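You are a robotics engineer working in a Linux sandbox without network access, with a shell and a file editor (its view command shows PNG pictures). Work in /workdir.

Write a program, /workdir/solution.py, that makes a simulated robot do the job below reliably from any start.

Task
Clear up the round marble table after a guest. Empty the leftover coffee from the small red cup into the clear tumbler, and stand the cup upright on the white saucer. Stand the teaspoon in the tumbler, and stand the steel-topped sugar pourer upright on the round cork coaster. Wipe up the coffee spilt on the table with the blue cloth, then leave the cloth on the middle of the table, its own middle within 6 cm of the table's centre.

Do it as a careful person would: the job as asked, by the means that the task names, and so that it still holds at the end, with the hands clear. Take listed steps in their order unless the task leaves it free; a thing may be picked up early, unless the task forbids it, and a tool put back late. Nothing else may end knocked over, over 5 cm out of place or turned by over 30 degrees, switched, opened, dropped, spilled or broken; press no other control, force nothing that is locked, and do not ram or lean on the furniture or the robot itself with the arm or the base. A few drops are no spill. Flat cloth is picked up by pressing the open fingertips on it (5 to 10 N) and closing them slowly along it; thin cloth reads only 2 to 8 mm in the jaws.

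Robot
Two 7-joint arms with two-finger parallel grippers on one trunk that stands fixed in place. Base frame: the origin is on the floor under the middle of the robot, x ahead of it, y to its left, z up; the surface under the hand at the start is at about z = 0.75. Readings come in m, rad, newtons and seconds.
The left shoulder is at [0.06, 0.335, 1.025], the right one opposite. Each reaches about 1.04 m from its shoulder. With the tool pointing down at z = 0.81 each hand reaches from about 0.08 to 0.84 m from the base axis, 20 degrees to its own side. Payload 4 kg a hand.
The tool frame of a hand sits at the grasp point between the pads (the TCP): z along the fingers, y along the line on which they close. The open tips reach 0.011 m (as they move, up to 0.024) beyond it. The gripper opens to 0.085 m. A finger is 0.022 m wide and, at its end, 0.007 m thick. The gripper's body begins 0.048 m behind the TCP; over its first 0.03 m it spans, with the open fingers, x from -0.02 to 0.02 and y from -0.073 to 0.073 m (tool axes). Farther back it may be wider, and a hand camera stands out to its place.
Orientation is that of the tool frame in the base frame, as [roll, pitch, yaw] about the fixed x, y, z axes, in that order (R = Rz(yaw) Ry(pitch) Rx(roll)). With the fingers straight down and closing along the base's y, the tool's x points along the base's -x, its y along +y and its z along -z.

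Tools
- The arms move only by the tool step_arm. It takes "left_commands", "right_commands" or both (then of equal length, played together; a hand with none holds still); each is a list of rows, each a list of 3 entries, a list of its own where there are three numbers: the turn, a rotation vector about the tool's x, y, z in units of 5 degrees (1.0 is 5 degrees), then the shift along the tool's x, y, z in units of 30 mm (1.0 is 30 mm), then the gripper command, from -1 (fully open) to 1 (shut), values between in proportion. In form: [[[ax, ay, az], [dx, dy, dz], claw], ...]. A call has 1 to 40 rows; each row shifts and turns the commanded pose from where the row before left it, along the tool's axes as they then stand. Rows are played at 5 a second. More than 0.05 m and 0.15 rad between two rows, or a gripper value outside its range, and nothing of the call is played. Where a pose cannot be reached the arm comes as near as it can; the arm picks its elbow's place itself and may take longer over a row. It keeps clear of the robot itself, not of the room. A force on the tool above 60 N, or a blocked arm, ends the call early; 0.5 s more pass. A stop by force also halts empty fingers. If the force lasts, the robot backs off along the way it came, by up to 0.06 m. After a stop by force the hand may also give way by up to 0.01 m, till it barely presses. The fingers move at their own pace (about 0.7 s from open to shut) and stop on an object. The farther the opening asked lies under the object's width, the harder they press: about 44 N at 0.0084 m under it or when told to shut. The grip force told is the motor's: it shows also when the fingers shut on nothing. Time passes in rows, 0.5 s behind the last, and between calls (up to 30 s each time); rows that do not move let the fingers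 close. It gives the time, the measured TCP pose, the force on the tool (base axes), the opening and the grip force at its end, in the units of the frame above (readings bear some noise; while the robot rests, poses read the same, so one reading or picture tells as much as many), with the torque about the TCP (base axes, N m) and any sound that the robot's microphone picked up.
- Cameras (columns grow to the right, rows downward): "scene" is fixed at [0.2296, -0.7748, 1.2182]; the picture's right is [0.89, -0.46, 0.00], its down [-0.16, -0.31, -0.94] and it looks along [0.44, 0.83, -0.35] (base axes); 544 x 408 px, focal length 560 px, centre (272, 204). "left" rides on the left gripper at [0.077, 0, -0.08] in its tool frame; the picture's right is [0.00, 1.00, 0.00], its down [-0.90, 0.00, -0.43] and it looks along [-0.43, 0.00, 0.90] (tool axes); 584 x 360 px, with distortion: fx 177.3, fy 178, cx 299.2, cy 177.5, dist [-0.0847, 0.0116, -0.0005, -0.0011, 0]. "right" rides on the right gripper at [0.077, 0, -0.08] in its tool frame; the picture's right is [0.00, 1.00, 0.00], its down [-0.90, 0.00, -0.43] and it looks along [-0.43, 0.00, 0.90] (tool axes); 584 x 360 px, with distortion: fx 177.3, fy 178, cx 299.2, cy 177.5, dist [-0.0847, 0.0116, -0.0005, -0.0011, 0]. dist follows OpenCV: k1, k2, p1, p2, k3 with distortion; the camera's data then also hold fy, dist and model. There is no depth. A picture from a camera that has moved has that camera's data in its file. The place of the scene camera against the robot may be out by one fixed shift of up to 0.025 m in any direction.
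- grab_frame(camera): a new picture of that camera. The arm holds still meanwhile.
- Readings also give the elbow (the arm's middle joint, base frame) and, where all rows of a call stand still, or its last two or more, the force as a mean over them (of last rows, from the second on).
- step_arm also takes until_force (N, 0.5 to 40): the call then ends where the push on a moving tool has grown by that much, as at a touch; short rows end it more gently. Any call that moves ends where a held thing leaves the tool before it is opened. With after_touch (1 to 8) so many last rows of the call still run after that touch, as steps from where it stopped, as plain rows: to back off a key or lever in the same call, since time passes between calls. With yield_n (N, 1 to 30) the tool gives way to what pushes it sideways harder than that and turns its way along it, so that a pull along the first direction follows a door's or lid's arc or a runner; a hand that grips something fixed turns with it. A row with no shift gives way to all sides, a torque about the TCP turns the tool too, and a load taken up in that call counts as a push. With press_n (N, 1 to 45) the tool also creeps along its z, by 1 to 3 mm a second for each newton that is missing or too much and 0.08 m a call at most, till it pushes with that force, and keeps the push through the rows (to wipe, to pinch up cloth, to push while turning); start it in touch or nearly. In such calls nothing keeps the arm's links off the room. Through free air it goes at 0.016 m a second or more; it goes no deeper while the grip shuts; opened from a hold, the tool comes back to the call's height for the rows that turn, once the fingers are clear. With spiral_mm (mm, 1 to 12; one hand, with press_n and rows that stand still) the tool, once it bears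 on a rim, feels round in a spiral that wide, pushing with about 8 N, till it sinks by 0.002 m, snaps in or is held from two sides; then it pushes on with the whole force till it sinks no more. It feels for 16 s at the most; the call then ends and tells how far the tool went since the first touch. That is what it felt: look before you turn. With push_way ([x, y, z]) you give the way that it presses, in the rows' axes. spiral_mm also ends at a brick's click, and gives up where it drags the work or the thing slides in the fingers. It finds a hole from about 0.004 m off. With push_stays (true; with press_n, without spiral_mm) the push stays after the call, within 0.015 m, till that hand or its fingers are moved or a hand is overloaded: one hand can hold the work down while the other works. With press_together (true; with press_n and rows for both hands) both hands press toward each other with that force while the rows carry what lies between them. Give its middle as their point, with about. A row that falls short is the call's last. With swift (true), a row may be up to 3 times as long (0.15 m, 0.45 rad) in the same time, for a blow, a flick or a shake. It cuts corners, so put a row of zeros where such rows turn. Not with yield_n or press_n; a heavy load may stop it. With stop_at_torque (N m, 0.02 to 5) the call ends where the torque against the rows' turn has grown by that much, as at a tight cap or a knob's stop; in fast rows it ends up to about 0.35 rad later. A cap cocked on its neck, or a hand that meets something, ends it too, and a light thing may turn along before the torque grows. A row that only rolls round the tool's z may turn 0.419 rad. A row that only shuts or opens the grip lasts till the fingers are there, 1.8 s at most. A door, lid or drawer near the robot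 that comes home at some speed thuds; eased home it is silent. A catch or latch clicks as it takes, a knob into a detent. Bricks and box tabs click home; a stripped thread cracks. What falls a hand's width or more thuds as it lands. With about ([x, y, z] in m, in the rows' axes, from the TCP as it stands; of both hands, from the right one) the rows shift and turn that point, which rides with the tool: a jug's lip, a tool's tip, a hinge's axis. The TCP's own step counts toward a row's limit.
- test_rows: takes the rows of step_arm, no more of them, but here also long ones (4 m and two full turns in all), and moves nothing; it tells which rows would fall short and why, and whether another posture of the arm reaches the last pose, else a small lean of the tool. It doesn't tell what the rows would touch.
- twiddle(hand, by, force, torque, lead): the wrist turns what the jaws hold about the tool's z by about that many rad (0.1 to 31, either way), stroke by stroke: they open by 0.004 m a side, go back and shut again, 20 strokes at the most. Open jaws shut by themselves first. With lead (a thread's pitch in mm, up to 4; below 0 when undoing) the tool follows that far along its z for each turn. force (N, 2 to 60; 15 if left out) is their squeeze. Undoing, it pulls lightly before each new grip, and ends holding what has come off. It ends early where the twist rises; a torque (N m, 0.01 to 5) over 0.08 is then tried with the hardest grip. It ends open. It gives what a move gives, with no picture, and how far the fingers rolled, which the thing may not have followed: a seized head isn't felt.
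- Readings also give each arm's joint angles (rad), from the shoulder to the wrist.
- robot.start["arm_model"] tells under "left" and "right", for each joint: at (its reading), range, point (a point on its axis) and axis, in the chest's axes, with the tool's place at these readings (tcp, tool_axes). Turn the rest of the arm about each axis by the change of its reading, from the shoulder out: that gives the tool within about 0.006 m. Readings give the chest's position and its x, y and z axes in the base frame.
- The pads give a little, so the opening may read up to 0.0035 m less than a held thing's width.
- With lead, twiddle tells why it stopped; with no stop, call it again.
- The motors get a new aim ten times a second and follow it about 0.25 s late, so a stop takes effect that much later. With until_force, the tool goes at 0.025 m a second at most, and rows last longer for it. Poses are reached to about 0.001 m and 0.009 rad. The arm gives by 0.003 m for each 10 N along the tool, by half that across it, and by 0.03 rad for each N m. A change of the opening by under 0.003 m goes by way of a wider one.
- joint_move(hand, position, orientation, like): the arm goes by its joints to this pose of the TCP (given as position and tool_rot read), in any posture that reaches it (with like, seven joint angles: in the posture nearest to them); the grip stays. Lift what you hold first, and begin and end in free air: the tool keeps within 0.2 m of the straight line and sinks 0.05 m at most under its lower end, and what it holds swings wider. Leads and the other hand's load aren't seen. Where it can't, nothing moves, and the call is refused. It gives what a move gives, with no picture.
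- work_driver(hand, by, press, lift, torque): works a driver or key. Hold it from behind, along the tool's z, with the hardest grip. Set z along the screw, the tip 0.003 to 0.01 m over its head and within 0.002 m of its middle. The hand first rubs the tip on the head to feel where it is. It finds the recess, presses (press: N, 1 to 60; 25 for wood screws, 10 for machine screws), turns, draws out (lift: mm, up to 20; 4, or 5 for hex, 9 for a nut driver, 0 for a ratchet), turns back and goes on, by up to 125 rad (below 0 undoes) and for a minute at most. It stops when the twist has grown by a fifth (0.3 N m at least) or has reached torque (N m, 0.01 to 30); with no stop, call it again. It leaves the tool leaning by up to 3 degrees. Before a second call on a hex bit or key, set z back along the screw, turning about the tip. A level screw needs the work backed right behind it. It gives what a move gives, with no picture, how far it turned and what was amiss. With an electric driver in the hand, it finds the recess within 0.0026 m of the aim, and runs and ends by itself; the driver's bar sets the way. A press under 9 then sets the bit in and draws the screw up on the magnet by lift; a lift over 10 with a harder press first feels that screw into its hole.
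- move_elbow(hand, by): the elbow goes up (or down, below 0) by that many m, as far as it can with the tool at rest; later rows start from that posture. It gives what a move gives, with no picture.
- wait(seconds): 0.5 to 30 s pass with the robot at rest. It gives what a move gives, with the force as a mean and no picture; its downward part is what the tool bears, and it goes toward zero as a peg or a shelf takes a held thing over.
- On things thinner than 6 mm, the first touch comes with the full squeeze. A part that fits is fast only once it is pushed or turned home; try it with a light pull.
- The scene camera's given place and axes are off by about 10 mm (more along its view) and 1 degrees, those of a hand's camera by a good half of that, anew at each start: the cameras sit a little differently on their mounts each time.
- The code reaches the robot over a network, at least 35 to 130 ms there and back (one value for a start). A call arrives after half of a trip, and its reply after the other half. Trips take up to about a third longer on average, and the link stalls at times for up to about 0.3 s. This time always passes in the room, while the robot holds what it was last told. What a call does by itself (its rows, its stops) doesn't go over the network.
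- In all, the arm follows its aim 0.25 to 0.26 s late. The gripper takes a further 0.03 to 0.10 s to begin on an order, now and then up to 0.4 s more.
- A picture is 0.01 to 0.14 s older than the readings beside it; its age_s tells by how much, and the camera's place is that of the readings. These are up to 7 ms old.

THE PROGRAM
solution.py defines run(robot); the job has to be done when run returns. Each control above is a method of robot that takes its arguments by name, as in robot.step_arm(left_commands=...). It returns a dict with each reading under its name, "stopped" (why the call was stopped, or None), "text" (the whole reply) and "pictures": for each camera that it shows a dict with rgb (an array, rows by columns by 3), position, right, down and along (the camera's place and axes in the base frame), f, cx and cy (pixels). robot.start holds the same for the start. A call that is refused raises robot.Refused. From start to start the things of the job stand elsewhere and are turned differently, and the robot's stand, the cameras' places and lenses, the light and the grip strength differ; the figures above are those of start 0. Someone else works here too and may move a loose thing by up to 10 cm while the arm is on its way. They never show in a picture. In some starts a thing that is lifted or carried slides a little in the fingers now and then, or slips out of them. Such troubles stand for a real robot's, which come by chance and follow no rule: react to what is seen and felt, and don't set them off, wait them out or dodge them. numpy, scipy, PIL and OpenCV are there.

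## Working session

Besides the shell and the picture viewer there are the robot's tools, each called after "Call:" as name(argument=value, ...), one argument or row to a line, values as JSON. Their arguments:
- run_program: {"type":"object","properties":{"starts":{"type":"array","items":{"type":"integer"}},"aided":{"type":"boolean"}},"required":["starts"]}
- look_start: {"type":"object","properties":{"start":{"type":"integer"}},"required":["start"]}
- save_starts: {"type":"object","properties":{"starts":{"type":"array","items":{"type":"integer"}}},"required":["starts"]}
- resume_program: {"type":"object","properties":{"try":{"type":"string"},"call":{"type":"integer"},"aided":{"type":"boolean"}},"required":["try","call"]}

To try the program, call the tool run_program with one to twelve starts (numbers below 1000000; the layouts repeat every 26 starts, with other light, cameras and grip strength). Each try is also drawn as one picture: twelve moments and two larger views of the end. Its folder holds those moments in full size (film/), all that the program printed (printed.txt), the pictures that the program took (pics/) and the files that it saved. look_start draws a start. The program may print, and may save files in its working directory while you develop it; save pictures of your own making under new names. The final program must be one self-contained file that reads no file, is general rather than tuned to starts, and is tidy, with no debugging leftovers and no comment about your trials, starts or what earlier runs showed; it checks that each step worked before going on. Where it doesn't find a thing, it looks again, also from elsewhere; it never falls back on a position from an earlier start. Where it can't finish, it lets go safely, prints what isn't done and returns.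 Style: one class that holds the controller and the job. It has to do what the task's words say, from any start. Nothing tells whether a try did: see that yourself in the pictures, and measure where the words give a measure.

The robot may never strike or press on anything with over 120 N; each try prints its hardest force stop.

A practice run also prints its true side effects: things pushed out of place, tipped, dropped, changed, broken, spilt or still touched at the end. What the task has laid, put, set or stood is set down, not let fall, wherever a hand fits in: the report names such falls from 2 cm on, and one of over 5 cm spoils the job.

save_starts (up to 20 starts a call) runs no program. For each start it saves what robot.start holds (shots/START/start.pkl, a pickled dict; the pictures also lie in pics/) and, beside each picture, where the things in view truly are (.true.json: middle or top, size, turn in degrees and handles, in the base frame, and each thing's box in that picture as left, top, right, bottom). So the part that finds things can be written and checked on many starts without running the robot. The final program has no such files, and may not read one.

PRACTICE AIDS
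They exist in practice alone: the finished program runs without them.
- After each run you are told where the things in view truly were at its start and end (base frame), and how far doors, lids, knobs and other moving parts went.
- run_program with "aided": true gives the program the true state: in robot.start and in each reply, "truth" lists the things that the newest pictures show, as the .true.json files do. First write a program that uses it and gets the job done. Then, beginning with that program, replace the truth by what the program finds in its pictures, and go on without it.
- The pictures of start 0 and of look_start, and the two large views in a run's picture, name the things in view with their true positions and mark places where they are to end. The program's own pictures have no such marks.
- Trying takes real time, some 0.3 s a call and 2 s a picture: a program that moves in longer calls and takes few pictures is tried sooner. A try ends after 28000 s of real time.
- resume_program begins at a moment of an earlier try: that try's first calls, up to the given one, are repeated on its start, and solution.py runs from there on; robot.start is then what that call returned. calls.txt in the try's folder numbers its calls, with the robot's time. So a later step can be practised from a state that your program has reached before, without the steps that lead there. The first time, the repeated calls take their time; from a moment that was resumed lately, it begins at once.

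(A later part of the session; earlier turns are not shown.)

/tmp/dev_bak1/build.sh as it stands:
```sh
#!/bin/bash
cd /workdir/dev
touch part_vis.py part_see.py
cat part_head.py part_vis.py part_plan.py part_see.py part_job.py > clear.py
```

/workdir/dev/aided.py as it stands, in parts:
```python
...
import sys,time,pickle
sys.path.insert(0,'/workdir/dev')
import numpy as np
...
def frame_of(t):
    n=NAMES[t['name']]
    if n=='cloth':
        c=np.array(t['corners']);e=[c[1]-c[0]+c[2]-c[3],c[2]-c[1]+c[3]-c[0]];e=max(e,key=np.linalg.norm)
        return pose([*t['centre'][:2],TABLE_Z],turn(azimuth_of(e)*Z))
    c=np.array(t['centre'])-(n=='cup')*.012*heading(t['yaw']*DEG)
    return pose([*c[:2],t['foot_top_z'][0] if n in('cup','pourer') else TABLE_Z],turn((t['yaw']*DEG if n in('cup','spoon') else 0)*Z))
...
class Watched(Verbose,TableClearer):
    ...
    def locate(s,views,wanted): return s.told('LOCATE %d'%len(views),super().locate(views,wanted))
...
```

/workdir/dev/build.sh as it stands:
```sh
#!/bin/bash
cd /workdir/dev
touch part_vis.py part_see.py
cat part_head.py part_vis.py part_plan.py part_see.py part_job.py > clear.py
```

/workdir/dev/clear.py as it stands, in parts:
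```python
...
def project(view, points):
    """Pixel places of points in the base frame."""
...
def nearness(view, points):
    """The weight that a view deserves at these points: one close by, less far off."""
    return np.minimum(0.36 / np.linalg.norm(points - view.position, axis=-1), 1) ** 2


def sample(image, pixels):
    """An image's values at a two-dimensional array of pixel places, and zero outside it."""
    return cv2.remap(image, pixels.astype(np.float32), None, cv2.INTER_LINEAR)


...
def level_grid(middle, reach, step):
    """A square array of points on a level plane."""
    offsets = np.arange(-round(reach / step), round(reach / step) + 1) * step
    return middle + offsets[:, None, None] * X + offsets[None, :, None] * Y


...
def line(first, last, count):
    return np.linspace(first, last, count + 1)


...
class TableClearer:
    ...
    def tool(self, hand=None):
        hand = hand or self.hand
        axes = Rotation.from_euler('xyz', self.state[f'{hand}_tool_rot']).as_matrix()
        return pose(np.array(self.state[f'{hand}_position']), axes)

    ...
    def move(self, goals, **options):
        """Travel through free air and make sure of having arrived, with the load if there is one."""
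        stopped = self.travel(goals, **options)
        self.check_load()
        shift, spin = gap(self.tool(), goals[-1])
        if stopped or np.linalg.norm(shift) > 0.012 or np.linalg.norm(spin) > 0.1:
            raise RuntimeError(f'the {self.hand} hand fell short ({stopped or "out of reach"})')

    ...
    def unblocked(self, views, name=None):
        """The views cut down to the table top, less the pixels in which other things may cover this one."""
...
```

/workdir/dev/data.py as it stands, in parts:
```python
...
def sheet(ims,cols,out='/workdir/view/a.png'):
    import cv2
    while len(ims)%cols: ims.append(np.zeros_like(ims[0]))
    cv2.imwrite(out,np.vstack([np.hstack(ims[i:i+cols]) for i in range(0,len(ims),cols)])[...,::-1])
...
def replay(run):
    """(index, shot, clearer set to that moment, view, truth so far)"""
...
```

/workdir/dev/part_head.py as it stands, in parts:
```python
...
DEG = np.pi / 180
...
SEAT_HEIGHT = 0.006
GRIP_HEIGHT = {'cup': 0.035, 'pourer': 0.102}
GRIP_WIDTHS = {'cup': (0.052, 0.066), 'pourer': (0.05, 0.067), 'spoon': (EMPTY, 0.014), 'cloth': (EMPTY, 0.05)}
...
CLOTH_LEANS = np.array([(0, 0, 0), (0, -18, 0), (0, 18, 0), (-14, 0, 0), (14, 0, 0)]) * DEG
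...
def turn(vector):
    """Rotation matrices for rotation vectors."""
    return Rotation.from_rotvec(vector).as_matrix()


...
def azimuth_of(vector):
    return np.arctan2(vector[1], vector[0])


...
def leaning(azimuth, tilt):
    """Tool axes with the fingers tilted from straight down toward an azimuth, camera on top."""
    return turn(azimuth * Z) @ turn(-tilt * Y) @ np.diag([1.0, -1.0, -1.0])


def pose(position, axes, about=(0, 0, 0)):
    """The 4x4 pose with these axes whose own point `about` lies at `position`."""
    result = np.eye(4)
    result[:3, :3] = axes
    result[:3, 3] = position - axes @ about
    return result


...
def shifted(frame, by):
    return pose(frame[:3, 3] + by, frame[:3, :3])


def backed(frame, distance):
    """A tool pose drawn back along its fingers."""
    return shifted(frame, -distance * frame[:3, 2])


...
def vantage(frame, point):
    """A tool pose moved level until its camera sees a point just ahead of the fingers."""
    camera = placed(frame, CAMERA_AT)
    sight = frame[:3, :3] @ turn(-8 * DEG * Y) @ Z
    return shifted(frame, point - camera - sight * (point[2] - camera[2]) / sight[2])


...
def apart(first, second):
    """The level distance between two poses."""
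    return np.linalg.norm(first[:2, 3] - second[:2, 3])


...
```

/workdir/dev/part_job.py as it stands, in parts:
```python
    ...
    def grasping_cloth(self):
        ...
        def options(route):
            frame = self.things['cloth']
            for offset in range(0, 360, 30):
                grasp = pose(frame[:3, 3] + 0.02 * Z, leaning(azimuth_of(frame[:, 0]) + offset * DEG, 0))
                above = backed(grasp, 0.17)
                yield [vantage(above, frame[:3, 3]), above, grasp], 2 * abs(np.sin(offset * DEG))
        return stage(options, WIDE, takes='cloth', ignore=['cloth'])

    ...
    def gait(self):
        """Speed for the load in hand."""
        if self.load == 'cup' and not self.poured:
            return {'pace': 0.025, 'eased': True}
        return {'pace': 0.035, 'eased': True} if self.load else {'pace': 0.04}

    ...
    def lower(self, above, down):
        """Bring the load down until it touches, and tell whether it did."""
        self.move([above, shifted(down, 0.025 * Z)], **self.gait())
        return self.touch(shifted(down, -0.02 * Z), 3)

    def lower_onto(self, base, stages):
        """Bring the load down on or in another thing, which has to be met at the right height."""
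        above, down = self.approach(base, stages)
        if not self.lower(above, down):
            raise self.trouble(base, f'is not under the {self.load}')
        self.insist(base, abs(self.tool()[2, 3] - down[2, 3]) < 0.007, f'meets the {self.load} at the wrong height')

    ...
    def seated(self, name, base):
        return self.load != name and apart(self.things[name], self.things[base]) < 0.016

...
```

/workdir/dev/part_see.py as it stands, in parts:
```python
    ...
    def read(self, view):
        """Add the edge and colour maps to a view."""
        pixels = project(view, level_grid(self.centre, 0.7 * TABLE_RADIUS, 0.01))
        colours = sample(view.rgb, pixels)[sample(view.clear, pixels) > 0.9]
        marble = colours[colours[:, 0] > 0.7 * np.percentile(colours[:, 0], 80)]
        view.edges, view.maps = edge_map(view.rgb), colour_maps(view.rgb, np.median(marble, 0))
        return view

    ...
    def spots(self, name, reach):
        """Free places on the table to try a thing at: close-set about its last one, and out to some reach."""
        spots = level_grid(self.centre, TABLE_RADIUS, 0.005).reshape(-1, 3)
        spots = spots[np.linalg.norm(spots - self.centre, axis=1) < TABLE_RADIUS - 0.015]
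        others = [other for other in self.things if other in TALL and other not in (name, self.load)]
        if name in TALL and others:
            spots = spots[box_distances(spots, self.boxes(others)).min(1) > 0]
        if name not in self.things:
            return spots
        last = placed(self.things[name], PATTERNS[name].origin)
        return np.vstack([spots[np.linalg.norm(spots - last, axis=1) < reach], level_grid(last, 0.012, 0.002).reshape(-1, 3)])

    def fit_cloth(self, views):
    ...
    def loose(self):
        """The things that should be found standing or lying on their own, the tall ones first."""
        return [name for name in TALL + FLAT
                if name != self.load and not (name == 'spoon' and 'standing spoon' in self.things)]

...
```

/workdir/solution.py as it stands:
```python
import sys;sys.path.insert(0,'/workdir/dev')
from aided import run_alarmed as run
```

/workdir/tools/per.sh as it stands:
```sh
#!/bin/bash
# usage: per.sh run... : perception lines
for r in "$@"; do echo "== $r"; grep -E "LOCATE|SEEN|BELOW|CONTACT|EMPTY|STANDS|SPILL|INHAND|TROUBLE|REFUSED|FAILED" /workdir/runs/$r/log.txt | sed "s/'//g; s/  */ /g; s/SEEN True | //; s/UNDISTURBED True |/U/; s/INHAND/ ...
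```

```bash
cd /workdir && python3 - <<'E'
p='dev/part_head.py';s=open(p).read()
s=s.replace("GRIP_HEIGHT = {'cup': 0.035, 'pourer': 0.102}","""# How far from the planned height a load may touch down before its base is doubted; loads may sag in the fingers.
CONTACT_SLACK = {'saucer': 0.011, 'tumbler': 0.008, 'coaster': 0.04}
GRIP_HEIGHT = {'cup': 0.035, 'pourer': 0.093}""")
open(p,'w').write(s)
p='dev/part_job.py';s=open(p).read()
s=s.replace("abs(self.tool()[2, 3] - down[2, 3]) < 0.007, f'meets the {self.load} at the wrong height')","abs(self.tool()[2, 3] - down[2, 3]) < CONTACT_SLACK[base], f'meets the {self.load} at the wrong height')")
s=s.replace("self.move([above, shifted(down, 0.025 * Z)], **self.gait())","self.move([above, shifted(down, 0.03 * Z)], **self.gait())")
s=s.replace("""            for offset in range(0, 360, 30):
                grasp = pose(frame[:3, 3] + 0.02 * Z, leaning(azimuth_of(frame[:, 0]) + offset * DEG, 0))
                above = backed(grasp, 0.17)
                yield [vantage(above, frame[:3, 3]), above, grasp], 2 * abs(np.sin(offset * DEG))
""","""            for offset, lean in product(np.arange(0, 360, 30) * DEG, CLOTH_LEANS[:3]):
                grasp = pose(frame[:3, 3] + 0.02 * Z, leaning(azimuth_of(frame[:, 0]) + offset, 0) @ turn(lean))
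                above = shifted(grasp, 0.17 * Z)
                yield [vantage(above, frame[:3, 3]), above, grasp], 2 * abs(np.sin(offset)) + 12 * np.linalg.norm(lean)
""")
open(p,'w').write(s)
p='dev/part_see.py';s=open(p).read()
s=s.replace("""        return np.vstack([spots[np.linalg.norm(spots - last, axis=1) < reach], level_grid(last, 0.012, 0.002).reshape(-1, 3)])
""","""        distances = np.linalg.norm(spots - last, axis=1)
        return np.vstack([spots[(distances > 0.02) & (distances < reach)], level_grid(last, 0.012, 0.002).reshape(-1, 3)])
""")
open(p,'w').write(s)
E
bash dev/build.sh
cat > /tmp/t6.py <<'E'
import sys;sys.path.insert(0,'/workdir/dev')
from data import *;from clear import *
from aided import frame_of
for run in sys.argv[1:]:
    W=[]
    for i,x,j,V,T in replay(run):
        if 'scan' in x['who'] and i>8: W.append(V())
        if len(W)==6:
            m=j.locate(W,j.loose())
            print(run,m,{n:((j.things[n]-frame_of(T[n]))[:3,3]*1e3).round().astype(int).tolist() for n in('cup','saucer','pourer','coaster','tumbler')},'%.0f %.0f'%(apart(j.things['cup'],j.things['saucer'])*1e3,apart(j.things['pourer'],j.things['coaster'])*1e3));break
E
python3 /tmp/t6.py 014_start26 014_start29 014_start30 014_start35 016_start32 017_start37 017_start38 017_start62
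```

```text
014_start26 [] {'cup': [-2, -1, 0], 'saucer': [-2, -2, 0], 'pourer': [4, -2, -6], 'coaster': [-1, -1, 0], 'tumbler': [-2, -2, 0]} 7 6
014_start29 [] {'cup': [-1, -2, 0], 'saucer': [-3, 1, 0], 'pourer': [7, -1, 0], 'coaster': [-2, -3, 0], 'tumbler': [-1, -2, 0]} 9 10
014_start30 [] {'cup': [-1, -2, 0], 'saucer': [-3, -2, 0], 'pourer': [2, -3, 0], 'coaster': [0, -1, 0], 'tumbler': [0, -2, 0]} 8 2
014_start35 [] {'cup': [-5, -1, 0], 'saucer': [-1, 5, 0], 'pourer': [0, 3, 0], 'coaster': [-2, 1, 0], 'tumbler': [-2, 0, 0]} 6 4
016_start32 [] {'cup': [4, 0, -6], 'saucer': [1, 1, 0], 'pourer': [2, 0, 0], 'coaster': [1, 2, 0], 'tumbler': [1, 0, 0]} 9 2
017_start37 [] {'cup': [3, -5, -6], 'saucer': [-1, 0, 0], 'pourer': [1, 0, 0], 'coaster': [0, 1, 0], 'tumbler': [0, -1, 0]} 9 1
017_start38 [] {'cup': [3, -3, -6], 'saucer': [0, -1, 0], 'pourer': [1, 0, 0], 'coaster': [1, 2, 0], 'tumbler': [1, -1, 0]} 11 2
017_start62 [] {'cup': [2, -2, -6], 'saucer': [-3, -1, 0], 'pourer': [5, -2, 0], 'coaster': [-4, -1, 0], 'tumbler': [-2, -1, 0]} 9 10
```

```bash
cd /workdir && sed -i "s/apart(self.things\[name\], self.things\[base\]) < 0.016/apart(self.things[name], self.things[base]) < 0.02/" dev/part_job.py && bash dev/build.sh && export OMP_NUM_THREADS=1 && cd dev && (python3 fake.py 0 0 1 2 3 4 5 6 > /tmp/f0.txt 2>&1 & python3 fake.py 0 7 8 9 10 11 12 > /tmp/f1.txt 2>&1; wait); cat /tmp/f0.txt /tmp/f1.txt | grep -E "==|FAILED|Not done|Trouble|cloth off|Error|plan .*cost ([5-9]|[1-9][0-9])\." | sed "s/'//g" | cut -c1-110 | tr -s ' ' | tr '\n' ';' | sed 's/;== /\n/g'; cd ..; printf "import sys;sys.path.insert(0,'/workdir/dev')\nfrom aided import run\n" > solution.py
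```

```text
== start 0 time 181.4; plan [grasping_round, tipping, righting, seating, leaving] right cost 8.10 direct cpu 7.4 [(-30, 40), (104; plan [tipping, righting, seating, leaving] right cost 7.52 direct cpu 0.4 [(104, 72), (-30, 40), (10, 40),; cloth off 0.0
start 1 time 191.8; plan [grasping_round, tipping, righting, seating, leaving] right cost 8.69 entry cpu 7.2 [(46, 40), (-59, ; plan [tipping, righting, seating, leaving] right cost 7.00 direct cpu 0.8 [(-59, 68), (121, 40), (61, 40),; plan [grasping_cloth, wiping, laying] left cost 6.16 direct cpu 8.0 [(-42, 0), (108, 0), (18, 0)]; plan [wiping, laying] left cost 5.77 direct cpu 3.2 [(108, 0), (18, 0)]; cloth off 0.018
start 2 time 185.8; plan [grasping_round, tipping, righting, seating, leaving] right cost 8.17 direct cpu 6.4 [(35, 40), (-24,; plan [tipping, righting, seating, leaving] right cost 6.94 direct cpu 0.4 [(-24, 72), (110, 40), (90, 40),; plan [grasping_cloth, wiping, laying] left cost 10.09 direct cpu 8.0 [(-42, 0), (168, 0), (-72, 0)]; plan [wiping, laying] left cost 9.72 direct cpu 2.8 [(168, 0), (-72, 0)]; plan [laying] left cost 7.74 direct cpu 1.7 [(-72, 0)]; cloth off 0.046
start 3 time 185.2; plan [grasping_round, tipping, righting, seating, leaving] right cost 8.43 entry cpu 5.7 [(50, 40), (-59, ; plan [tipping, righting, seating, leaving] right cost 6.87 direct cpu 0.4 [(-59, 72), (75, 40), (55, 40), ; cloth off 0.0
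start 4 time 181.2; plan [grasping_round, tipping, righting, seating, leaving] right cost 8.80 entry cpu 5.8 [(-49, 40), (110,; plan [tipping, righting, seating, leaving] right cost 6.99 direct cpu 0.3 [(110, 72), (-24, 40), (-44, 40); plan [grasping_cloth, wiping, laying] left cost 8.65 direct cpu 7.6 [(-42, 0), (-42, 0), (-42, 0)]; plan [wiping, laying] left cost 8.10 direct cpu 3.1 [(-42, 0), (-42, 0)]; plan [laying] left cost 7.04 direct cpu 1.8 [(-42, 0)]; cloth off 0.018
start 5 time 185.8; plan [grasping_round, tipping, righting, seating, leaving] right cost 8.58 entry cpu 4.3 [(104, 40), (-30,; plan [tipping, righting, seating, leaving] right cost 6.66 direct cpu 0.4 [(-30, 72), (104, 40), (44, 40),; plan [grasping_spoon, dipping, leaving] right cost 7.47 direct cpu 1.5 [(80, 14), (105, 74), (105, 74)]; cloth off 0.0
start 6 time 183.6; plan [grasping_round, tipping, righting, seating, leaving] right cost 8.63 entry cpu 5.5 [(-46, 40), (113,; plan [tipping, righting, seating, leaving] right cost 7.08 direct cpu 0.2 [(113, 72), (-21, 40), (-41, 40); plan [grasping_cloth, wiping, laying] left cost 6.66 direct cpu 6.8 [(-42, 0), (-42, 0), (-42, 0)]; plan [wiping, laying] left cost 6.26 direct cpu 2.8 [(-42, 0), (-42, 0)]; plan [laying] left cost 5.40 direct cpu 1.1 [(-42, 0)]; cloth off 0.018
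start 7 time 185.6; plan [grasping_round, tipping, righting, seating, leaving] right cost 7.96 entry cpu 6.3 [(103, 40), (-31,; plan [tipping, righting, seating, leaving] right cost 6.43 direct cpu 0.3 [(-31, 72), (103, 40), (63, 40),; plan [grasping_cloth, wiping, laying] left cost 6.81 entry cpu 7.9 [(-42, 0), (-72, 0), (-72, 18)]; plan [wiping, laying] left cost 5.40 direct cpu 3.0 [(-72, 0), (-72, 18)]; cloth off 0.03
start 8 time 188.2; plan [grasping_round, tipping, righting, seating, leaving] right cost 9.58 entry cpu 4.5 [(-28, 40), (106,; plan [tipping, righting, seating, leaving] right cost 7.45 direct cpu 0.4 [(106, 72), (-28, 40), (12, 40),; cloth off 0.018
start 9 time 187.2; plan [grasping_round, tipping, righting, seating, leaving] right cost 13.68 entry cpu 1.1 [(-51, 40), (-68; plan [tipping, righting, seating, leaving] right cost 9.45 direct cpu 0.2 [(-68, 84), (24, 40), (4, 40), (; cloth off 0.015
start 10 time 181.8; plan [grasping_round, tipping, righting, seating, leaving] right cost 8.45 entry cpu 5.0 [(76, 40), (-79, ; plan [tipping, righting, seating, leaving] right cost 6.90 direct cpu 0.4 [(-79, 68), (101, 40), (61, 40),; cloth off 0.0
start 11 time 179.0; plan [grasping_round, tipping, righting, seating, leaving] right cost 7.36 direct cpu 6.8 [(5, 40), (-54, ; plan [tipping, righting, seating, leaving] right cost 6.85 direct cpu 0.3 [(-54, 72), (80, 40), (60, 40), ; plan [grasping_cloth, wiping, laying] left cost 6.83 direct cpu 6.1 [(-42, 0), (-42, 0), (-72, 18)]; plan [wiping, laying] left cost 6.49 direct cpu 3.1 [(-42, 0), (-72, 18)]; plan [laying] left cost 5.76 direct cpu 2.0 [(-72, 18)]; cloth off 0.009
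start 12 time 186.0; plan [grasping_round, tipping, righting, seating, leaving] right cost 8.03 direct cpu 7.4 [(-60, 40), (120; plan [tipping, righting, seating, leaving] right cost 7.35 direct cpu 0.5 [(120, 68), (-60, 40), (-20, 40); cloth off 0.018;
```

Call:
run_program(
  starts=[27,28,31,33],
  aided=true,
)

```text
start 27: the program ran to its end; ended at 312 s after 124 calls; force stops 0; side effects: none; picture: runs/018_start27/film.png
truly, at the start (base frame, m): espresso cup middle [0.55, -0.228, 0.778], turned -134.0 degrees; tumbler middle [0.407, -0.092, 0.796], turned -21.0 degrees; saucer middle [0.829, -0.15, 0.76], turned 91.0 degrees; teaspoon middle [0.625, 0.014, 0.757], turned 165.0 degrees; sugar pourer middle [0.776, 0.341, 0.817], turned 20.0 degrees; coaster middle [0.676, 0.219, 0.753], turned -173.0 degrees; microfibre cloth middle [0.476, 0.247, 0.757]; round marble table top [0.653, 0.1, 0.75], turned -90.0 degrees
truly, at the end (base frame, m): espresso cup middle [0.825, -0.161, 0.784], turned -119.0 degrees; tumbler middle [0.407, -0.092, 0.796], turned -21.0 degrees; saucer middle [0.829, -0.15, 0.76], turned 91.0 degrees; teaspoon middle [0.398, -0.083, 0.817], turned -47.0 degrees; sugar pourer middle [0.677, 0.218, 0.823], turned -1.0 degrees; coaster middle [0.676, 0.219, 0.753], turned -173.0 degrees; microfibre cloth middle [0.66, 0.072, 0.773]; round marble table top [0.653, 0.1, 0.75], turned -90.0 degrees
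Trouble: the spoon is not between the fingers.
The table is cleared.
cpu 57 s

start 28: the program ran to its end; ended at 270 s after 105 calls; force stops 0; side effects: none; picture: runs/018_start28/film.png
truly, at the start (base frame, m): espresso cup middle [0.634, -0.175, 0.778], turned -125.0 degrees; tumbler middle [0.518, 0.043, 0.796], turned -151.0 degrees; saucer middle [0.685, -0.026, 0.76], turned -176.0 degrees; teaspoon middle [0.484, -0.103, 0.757], turned 138.0 degrees; sugar pourer middle [0.785, 0.439, 0.817], turned -5.0 degrees; coaster middle [0.723, 0.198, 0.753], turned -50.0 degrees; microfibre cloth middle [0.476, 0.247, 0.757]; round marble table top [0.653, 0.1, 0.75], turned -90.0 degrees
truly, at the end (base frame, m): espresso cup middle [0.691, -0.032, 0.784], turned -68.0 degrees; tumbler middle [0.518, 0.043, 0.796], turned -151.0 degrees; saucer middle [0.685, -0.026, 0.76], turned -176.0 degrees; teaspoon middle [0.517, 0.056, 0.817], turned -74.0 degrees; sugar pourer middle [0.725, 0.199, 0.823], turned -25.0 degrees; coaster middle [0.723, 0.198, 0.753], turned -50.0 degrees; microfibre cloth middle [0.625, 0.135, 0.775]; round marble table top [0.653, 0.1, 0.75], turned -90.0 degrees
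The table is cleared.
cpu 50 s

start 31: the program ran to its end; ended at 310 s after 123 calls; force stops 0; side effects: none; picture: runs/018_start31/film.png
truly, at the start (base frame, m): espresso cup middle [0.548, -0.243, 0.778], turned -56.0 degrees; tumbler middle [0.513, 0.018, 0.796], turned -85.0 degrees; saucer middle [0.801, -0.217, 0.76], turned -104.0 degrees; teaspoon middle [0.515, -0.073, 0.757], turned -10.0 degrees; sugar pourer middle [0.77, 0.341, 0.817], turned -176.0 degrees; coaster middle [0.843, 0.247, 0.753], turned -3.0 degrees; microfibre cloth middle [0.476, 0.197, 0.757]; round marble table top [0.653, 0.05, 0.75], turned -90.0 degrees
truly, at the end (base frame, m): espresso cup middle [0.801, -0.228, 0.784], turned -116.0 degrees; tumbler middle [0.513, 0.018, 0.796], turned -85.0 degrees; saucer middle [0.801, -0.217, 0.76], turned -104.0 degrees; teaspoon middle [0.508, 0.03, 0.817], turned -76.0 degrees; sugar pourer middle [0.843, 0.247, 0.823], turned -177.0 degrees; coaster middle [0.843, 0.247, 0.753], turned -3.0 degrees; microfibre cloth middle [0.653, 0.048, 0.773]; round marble table top [0.653, 0.05, 0.75], turned -90.0 degrees
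Trouble: the spoon is not between the fingers.
The table is cleared.
cpu 53 s

start 33: the program ran to its end; ended at 316 s after 129 calls; force stops 0; side effects: none; picture: runs/018_start33/film.png
truly, at the start (base frame, m): espresso cup middle [0.626, -0.133, 0.778], turned -77.0 degrees; tumbler middle [0.59, 0.043, 0.796], turned 18.0 degrees; saucer middle [0.819, -0.134, 0.76], turned 68.0 degrees; teaspoon middle [0.443, -0.135, 0.757], turned 6.0 degrees; sugar pourer middle [0.721, 0.448, 0.817], turned -17.0 degrees; coaster middle [0.67, 0.285, 0.753], turned 114.0 degrees; microfibre cloth middle [0.476, 0.247, 0.757]; round marble table top [0.653, 0.1, 0.75], turned -90.0 degrees
truly, at the end (base frame, m): espresso cup middle [0.818, -0.144, 0.784], turned -118.0 degrees; tumbler middle [0.59, 0.043, 0.796], turned 18.0 degrees; saucer middle [0.819, -0.134, 0.76], turned 68.0 degrees; teaspoon middle [0.588, 0.055, 0.818], turned -75.0 degrees; sugar pourer middle [0.671, 0.285, 0.823], turned -35.0 degrees; coaster middle [0.67, 0.285, 0.753], turned 114.0 degrees; microfibre cloth middle [0.683, 0.111, 0.773]; round marble table top [0.653, 0.1, 0.75], turned -90.0 degrees
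Trouble: the spoon is not in the fingers.
The table is cleared.
cpu 60 s
```

```bash
cd /workdir; for r in 018_start27 018_start28 018_start31 018_start33; do echo == $r; W=9000 bash tools/per.sh $r | tr ';' '\n' | grep -E "spo|pou|CONTACT|STANDS|BELOW|TROUBLE" | grep -v "LOCATE 8" | sed 's/LOCATE 6.*clo/FINAL clo/' | cut -c1-100 | tr '\n' ';'; echo; grep -E "grip<|release<" runs/$r/log.txt | grep set_fingers | grep -oE "set_fingers<[a-z_<]+|w 0\.[0-9]+ [0-9.]+" | paste - - | grep grip | tr '\n' ';'; echo; grep picture runs/$r/log.txt | grep -oE "\('teaspoon[^)]*\)" | tr '\n' ' ' | sed "s/'teaspoon', //g"; echo; done
```

```text
== 018_start27
 CONTACT cup True -4.4; spo -5,-1 y2 1.52; SEEN False | spo NONE 0.53; TROUBLE RuntimeError(the spoon is not between the fingers); LOCATE 3 [] | tum -2,-0 0.96 | cup -5,-3 y10 1.46/1.5 | pou -3,1 1.28 | clo 1,-0 | coa -2,-3 1.84 |; spo -3,0 y1 1.52; spo -6,1 y2 1.28; H spoon [-2 2 -2] t5 y-0; CONTACT spoon True 1.2; STANDS [1.41] True | ; pou -1,1 1.43/1.33; pou -1,2 1.5/1.44; pou -2,-0 0.62/1.52; H pourer [ 0 -1 -0] t0 ; CONTACT pourer True -0.4; pou -0,-3 1.16/1.26; BELOW True | ; CONTACT cloth True 0.6; CONTACT cloth True 0.6; FINAL clo 15,4 | coa -2,0 1.82 | sau -7,-0 1.34;
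set_fingers<grip<pick_round	w 0.0597 27.9;set_fingers<grip<pick_spoon	w 0.0083 27.8;set_fingers<grip<pick_round	w 0.0599 28.7;set_fingers<grip<pick_cloth	w 0.012 27.2;
([0.625, 0.014, 0.757], 165.0, 0) ([0.543, 0.025, 0.757], 167.0, 0) ([0.455, -0.142, 0.913], -45.0, 5) ([0.398, -0.083, 0.817], -47.0, 53) 
== 018_start28
 CONTACT cup True 0.0; spo 2,3 y0 1.47; spo -3,8 y-0 1.39; H spoon [0 1 1] t2 y0; CONTACT spoon True 1.3; STANDS [1.38] True | ; pou -2,-1 1.13/0.99; pou -1,-1 1.19/1.21; pou -3,-1 0.44/1.33; H pourer [ 3 -2 0] t0 ; CONTACT pourer True -0.1; pou 1,-1 1.03/1.12; BELOW True | ; CONTACT cloth True 3.1; CONTACT cloth True 3.6; FINAL clo 10,-2 | coa 2,3 1.66 | sau 1,1 1.59;
set_fingers<grip<pick_round	w 0.0598 22.5;set_fingers<grip<pick_spoon	w 0.0081 23.2;set_fingers<grip<pick_round	w 0.0598 22.8;set_fingers<grip<pick_cloth	w 0.0122 21.2;
([0.484, -0.103, 0.757], 138.0, 0) ([0.539, -0.027, 0.916], -75.0, 2) ([0.517, 0.056, 0.817], -74.0, 54) 
== 018_start31
 CONTACT cup True 0.4; spo 1,-2 y0 1.53; SEEN False | spo NONE 0.56; TROUBLE RuntimeError(the spoon is not between the fingers); LOCATE 3 [] | tum -1,-2 1.35 | clo 4,-2 | spo 2,-2 y0 1.52; spo 0,-1 y-1 1.29; spo -4,-2 y2 1.13; H spoon [-1 -0 -0] t3 y-0; CONTACT spoon True 1.5; STANDS [1.47] True | ; pou -2,-1 1.41/1.21; pou -3,-1 1.32/1.24; pou -2,0 0.47/1.43; H pourer [ 1 -0 -0] t0 ; CONTACT pourer True 0.1; pou 1,-2 1.05/1.15; BELOW True | ; CONTACT cloth True 2.5; CONTACT cloth True 0.4; FINAL clo 7,-8 | coa -3,-2 1.81 | sau -1,-3 1.5;
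set_fingers<grip<pick_round	w 0.0599 44.0;set_fingers<grip<pick_spoon	w 0.008 44.0;set_fingers<grip<pick_round	w 0.0595 43.5;set_fingers<grip<pick_cloth	w 0.0114 43.8;
([0.515, -0.073, 0.757], -10.0, 0) ([0.608, -0.074, 0.757], -8.0, 0) ([0.506, 0.043, 0.916], -75.0, 3) ([0.508, 0.03, 0.817], -76.0, 54) 
== 018_start33
 CONTACT cup True 0.3; spo 5,-2 y2 1.43; spo 9,-0 y1 1.15; TROUBLE RuntimeError(the spoon is not in the fingers); LOCATE 3 [] | tum -0,-1 1.36 | cup -0,-3 y6 1.44/1.18 | sau -3,0 1.27 | spo NONE 0.78 | spo -1,-3 y; spo 4,-0 y-0 1.33; spo 17,-1 y1 1.24; H spoon [-1 3 -1] t3 y1; CONTACT spoon True 1.1; STANDS [1.23] True | ; pou -1,1 1.38/1.32; pou -0,-1 1.45/1.45; pou -2,1 0.42/1.44; H pourer [ 1 -2 -0] t0 ; CONTACT pourer True 3.0; pou -1,-3 1.12/1.27; BELOW True | ; CONTACT cloth True 0.5; CONTACT cloth True 0.0; FINAL clo -1,-9 | coa -2,-1 1.82 | sau -3,-2 1.43;
set_fingers<grip<pick_round	w 0.0595 22.9;set_fingers<grip<pick_spoon	w 0.0077 22.5;set_fingers<grip<pick_spoon	w 0.0078 22.7;set_fingers<grip<pick_round	w 0.059 22.9;set_fingers<grip<pick_cloth	w 0.0123 23.2;
([0.443, -0.135, 0.757], 6.0, 0) ([0.387, -0.1, 0.757], 1.0, 0) ([0.608, -0.024, 0.914], -74.0, 3) ([0.588, 0.055, 0.818], -75.0, 55) 
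```

```bash
cd /workdir && n=$(grep -n "TROUBLE" runs/018_start33/log.txt | cut -d: -f1); sed -n "$((n-10)),$((n+8))p" runs/018_start33/log.txt | grep -v "room" | sed -E "s/ q \[[^]]*\]//; s/'//g" | cut -c1-250
```

```text
44 step_arm right 6 play<move<pick_spoon {} t 121.5 p [0.4235, -0.1404, 0.7864] F [-0.2, 0.2, -0.5] w 0.0276 0.0  
45 step_arm right 6 play<touch<pick_spoon {until_force: 3} t 123.2 p [0.4237, -0.1393, 0.7737] F [-0.3, 0.3, 0.6] w 0.0276 0.0 stopped in row 6 (right hand): the force on the tool changed by as muc 
46 picture right look<look<pick_spoon<clear_spoon []
    SEEN True | spo 9,-0 y1 1.15
47 step_arm right 1 play<pick_spoon<clear_spoon {} t 124.2 p [0.4238, -0.1393, 0.7737] F [0.0, 0.3, 0.3] w 0.0276 0.1  
48 step_arm right 1 play<set_fingers<grip<pick_spoon {} t 125.3 p [0.4245, -0.1403, 0.7742] F [0.0, 0.8, 2.2] w 0.0077 22.5  
49 step_arm right 8 play<move<pick_spoon {} t 127.6 p [0.4236, -0.1402, 0.8649] F [0.2, 0.2, 0.0] w 0.0077 23.5  
    plan [dipping, leaving] right cost 2.36 direct cpu 0.1 [(105, 73), (105, 73)]
50 step_arm right 21 play<move<approach {} t 131.1 p [0.519, -0.0715, 0.9333] F [-0.3, -0.8, 0.3] w 0.0 19.0 stopped in row 15 (right hand): the held thing left the tool; the comm [heard: thud]
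    TROUBLE RuntimeError(the spoon is not in the fingers)
51 step_arm right 4 play<get_clear<safely {} t 132.4 p [0.5193, -0.0721, 1.0017] F [-0.2, -0.1, 0.0] w 0.0 18.5  
52 step_arm right 1 play<set_fingers<get_clear<safely {} t 134.0 p [0.5193, -0.072, 1.0006] F [-0.1, 0.8, 0.6] w 0.0852 0.0  
    plan [viewing] right cost 1.51 entry cpu 0.1 [(-55, 20)]
53 joint_move right 0 swing<begin<look_at<look_round {} t 144.1 p [0.4665, 0.0166, 1.0201] F [-0.2, 0.1, -0.7] w 0.0852 0.0  
54 step_arm right 1 play<move<look_at {} t 144.8 p [0.4663, 0.0165, 1.0198] F [0.0, 1.5, 0.2] w 0.0852 0.1  
55 picture right look<look<look_at<look_round [(teaspoon, [0.387, -0.1, 0.757], 1.0, 0)]
    plan [viewing] right cost 1.15 entry cpu 0.1 [(0, 20)]
```

View /workdir/runs/018_start28/film.png

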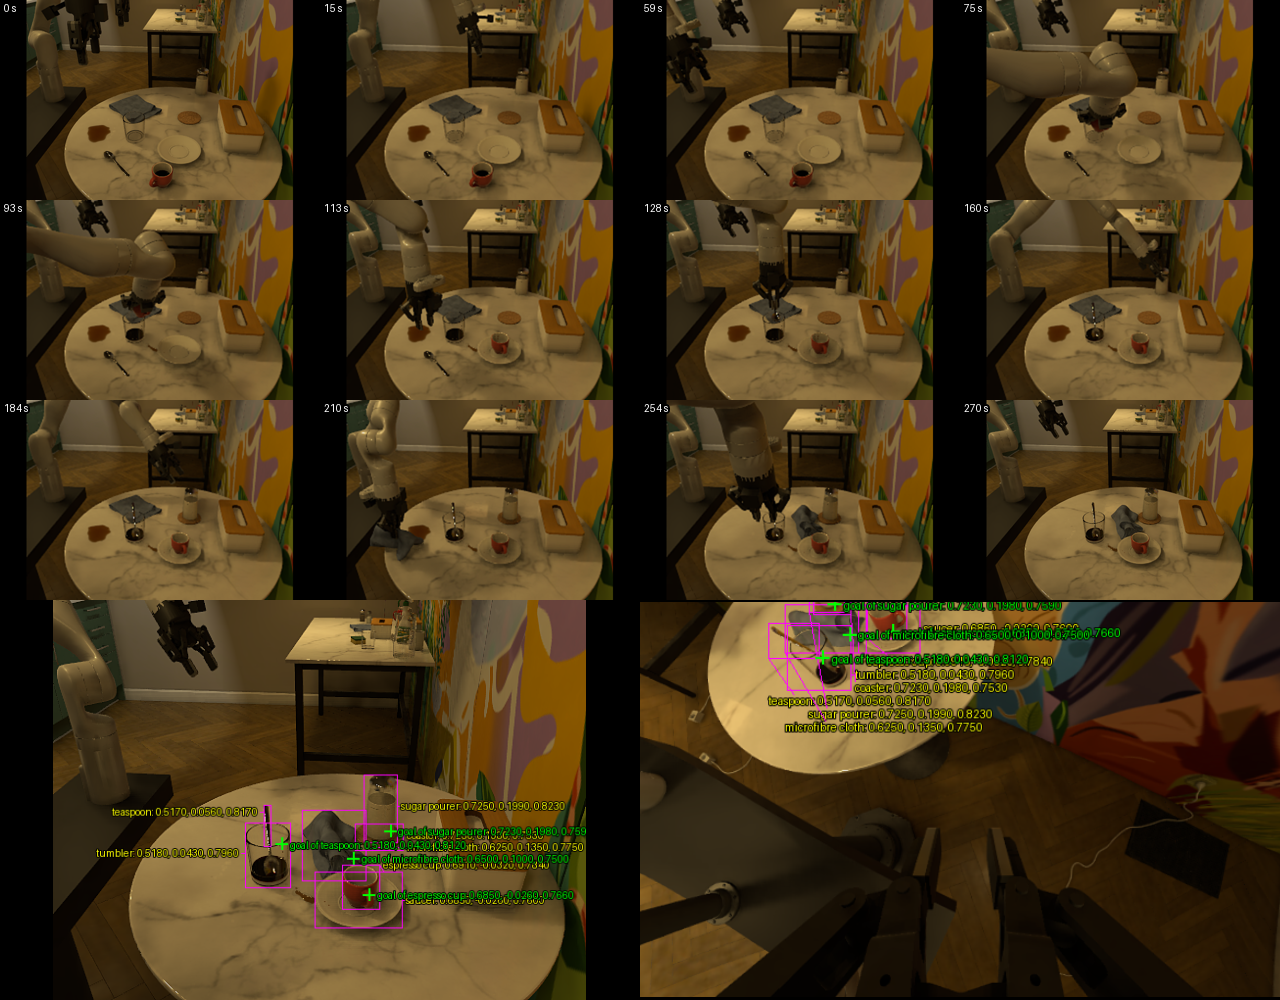

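```bash
cd /workdir && ls runs/018_start28/film | tr '\n' ' '; cat > /tmp/t7.py <<'E'
import sys;sys.path.insert(0,'/workdir/dev')
from data import *;from clear import *
ims=[]
for i,x,j,V,T in replay('018_start28'):
    if i in (9,10,11,12,13,14):
        print(i,x['who'],x['n'])
        rgb=x['pic']['rgb'].astype(np.float32)
        ims.append((rgb/np.percentile(rgb.reshape(-1,3),90,axis=0)*210).clip(0,255).astype(np.uint8)[:,60:540])
sheet(ims,3)
E
python3 /tmp/t7.py; sed -n '/tipping.*right cost/,/CONTACT cup/p' runs/018_start28/log.txt | grep -E "step_arm|wait" | sed -E "s/ q \[[^]]*\]//; s/'//g" | cut -c1-150 | tail -12
```

```text
00_0s.png 01_15s.png 02_59s.png 03_75s.png 04_93s.png 05_113s.png 06_128s.png 07_160s.png 08_184s.png 09_210s.png 10_254s.png 11_270s.png 9 look<look<approach<pour 25
10 look<look<follow<pour 28
11 look<look<cup_is_empty<cup_is_empty 32
12 look<look<approach<lower_onto 34
13 look<look<stand_on<clear_cup 39
14 look<look<approach<pick_spoon 42
19 step_arm right 2 play<move<pick_round {} t 63.1 p [0.6088, -0.186, 0.8298] F [-0.6, 0.2, 0.3] w 0.0849 0.0  
21 step_arm right 14 play<touch<pick_round {until_force: 4} t 66.7 p [0.6344, -0.1666, 0.7899] F [0.3, 0.0, -0.7] w 0.0849 0.1  
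23 step_arm right 1 play<set_fingers<grip<pick_round {} t 68.6 p [0.6346, -0.167, 0.7904] F [0.4, -0.5, 2.6] w 0.0598 22.5  
24 step_arm right 26 play<move<approach {} t 74.8 p [0.5609, -0.0689, 0.9104] F [-0.2, -0.3, -1.8] w 0.0598 22.4  
26 step_arm right 6 play<move<pour {} t 76.8 p [0.5507, 0.0122, 0.912] F [1.1, 0.6, -1.3] w 0.0598 22.9  
27 step_arm right 10 play<move<pour {} t 79.4 p [0.5548, 0.0097, 0.8991] F [-0.2, -0.4, -0.9] w 0.0598 22.8  
29 step_arm right 32 play<move<pour {} t 86.6 p [0.5321, 0.0318, 0.9078] F [-0.4, -1.0, -0.6] w 0.0598 22.2  
30 wait right 0 pour<clear_cup<wrap {} t 88.7 p [0.5317, 0.0316, 0.9071] F [-0.3, -0.3, -1.2] w 0.0598 22.8  
31 step_arm right 18 play<move<pour {} t 93.1 p [0.5523, 0.0119, 0.9112] F [0.0, -0.2, -0.5] w 0.0598 22.4  
33 step_arm right 13 play<move<approach {} t 96.7 p [0.6885, -0.1627, 0.8557] F [0.3, 0.1, -1.0] w 0.0598 22.7  
35 step_arm right 10 play<move<lower {} t 99.5 p [0.6867, -0.0254, 0.8268] F [-1.2, 0.4, -1.0] w 0.0598 22.6  
36 step_arm right 13 play<touch<lower {until_force: 3} t 102.1 p [0.6874, -0.0272, 0.7964] F [0.9, -0.2, 0.8] w 0.0598 22.3 stopped in row 10 (right h
```

View /workdir/view/a.png

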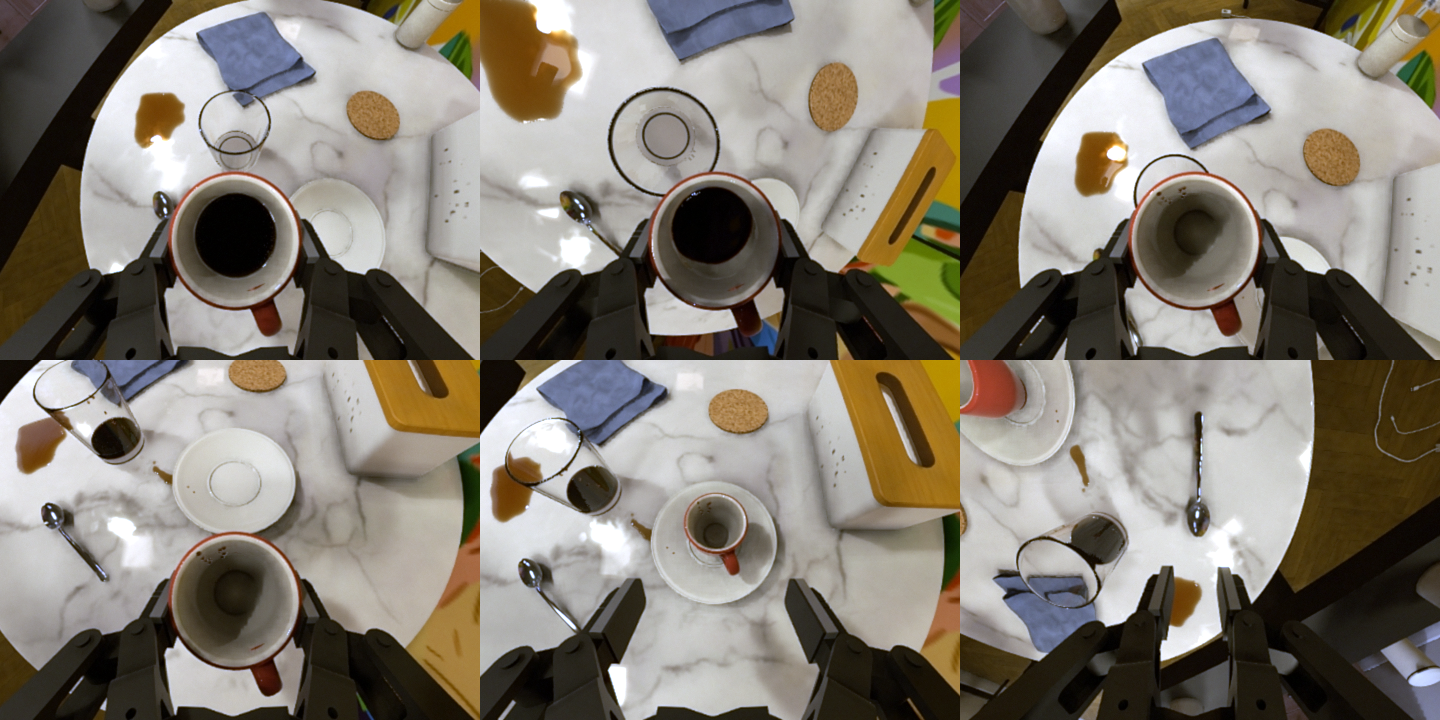

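```bash
cd /workdir && cat > /tmp/t8.py <<'E'
import sys;sys.path.insert(0,'/workdir/dev')
from data import *;from clear import *
ims=[]
for run in sys.argv[1:]:
    W=[];tilt=None
    for i,x,j,V,T in replay(run):
        if x['who'].startswith('look<look<follow<pour'): tilt=j.tool()@j.hold
        if 'scan' in x['who'] and i>8 and len(W)<6: W.append(V());keep=dict(j.things)
    j.things=keep;j.load=None
    t=j.things['tumbler'][:3,3];g=level_grid(t,.14,.0012)
    U=j.unblocked(W);tot=0;cnt=0
    for v in U:
        px=project(v,g);w=sample(v.clear,px)*nearness(v,g)**3;c=sample(v.rgb,px);c=c/np.percentile(v.rgb.reshape(-1,3),90,axis=0)*210
        tot=tot+c*w[...,None];cnt=cnt+w
    im=(tot/np.maximum(cnt,1e-6)[...,None]).clip(0,255).astype(np.uint8).copy()
    if tilt is not None:
        d=-tilt[:2,2]/np.linalg.norm(tilt[:2,2]);cv2.line(im,(117,117),(int(117+d[1]*25),int(117+d[0]*25)),(0,255,0),1)
    cv2.putText(im,run,(2,12),0,.4,(255,0,0));ims.append(im)
sheet(ims,6)
E
python3 /tmp/t8.py $(ls runs | grep -E "^01[24678]")
```

```text
Traceback (most recent call last):
  File "/tmp/t8.py", line 10, in <module>
    t=j.things['tumbler'][:3,3];g=level_grid(t,.14,.0012)
      ~~~~~~~~^^^^^^^^^^^
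KeyError: 'tumbler'
```

View /workdir/view/a.png

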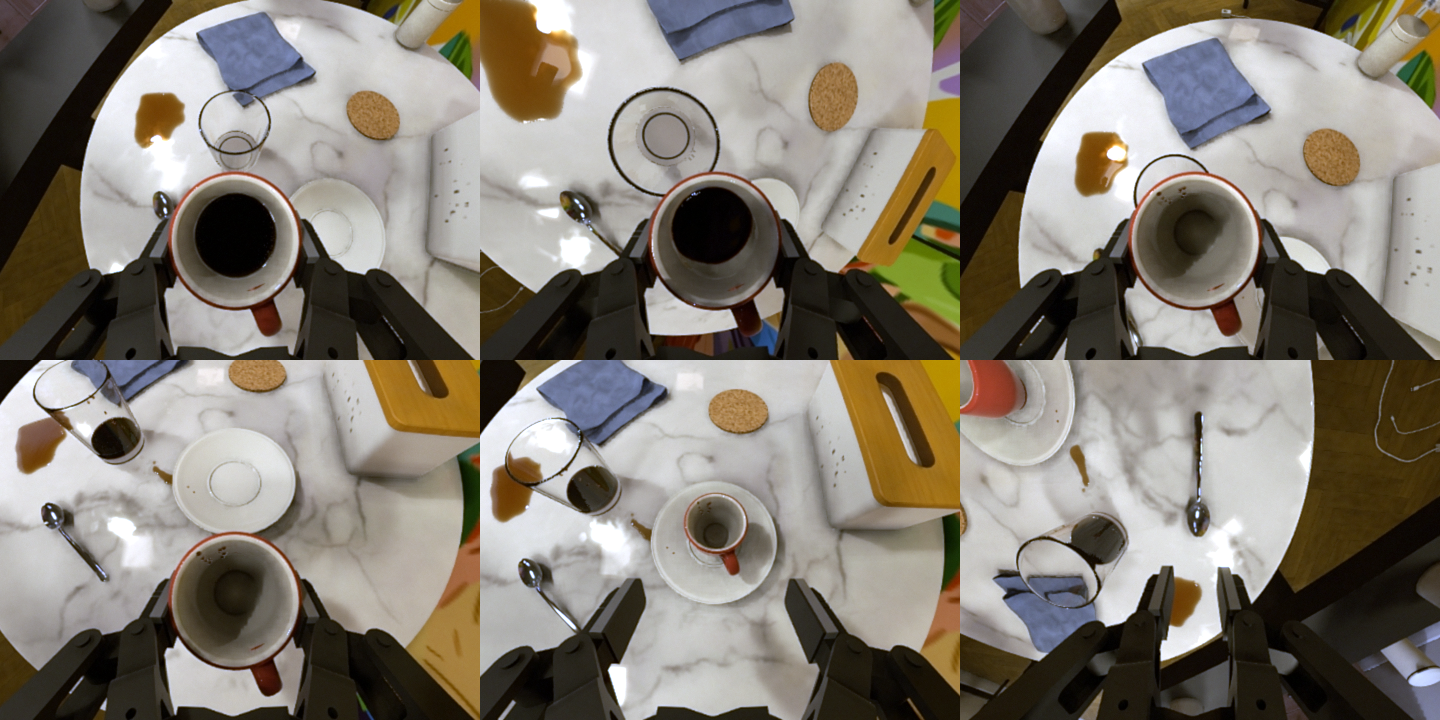

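```bash
cd /workdir && sed -i "s/if 'scan' in x\['who'\] and i>8 and len(W)<6: W.append(V());keep=dict(j.things)/if 'scan' in x['who'] and i>8 and len(W)<6 and 'tumbler' in j.things and 'cloth' in j.things and np.linalg.norm(j.things['cloth'][:3,3]-j.centre)<.08: W.append(V());keep=dict(j.things)/" /tmp/t8.py && python3 /tmp/t8.py $(ls runs | grep -E "^01[24678]" | grep -v 016_start36)
```

```text
(no output)
```

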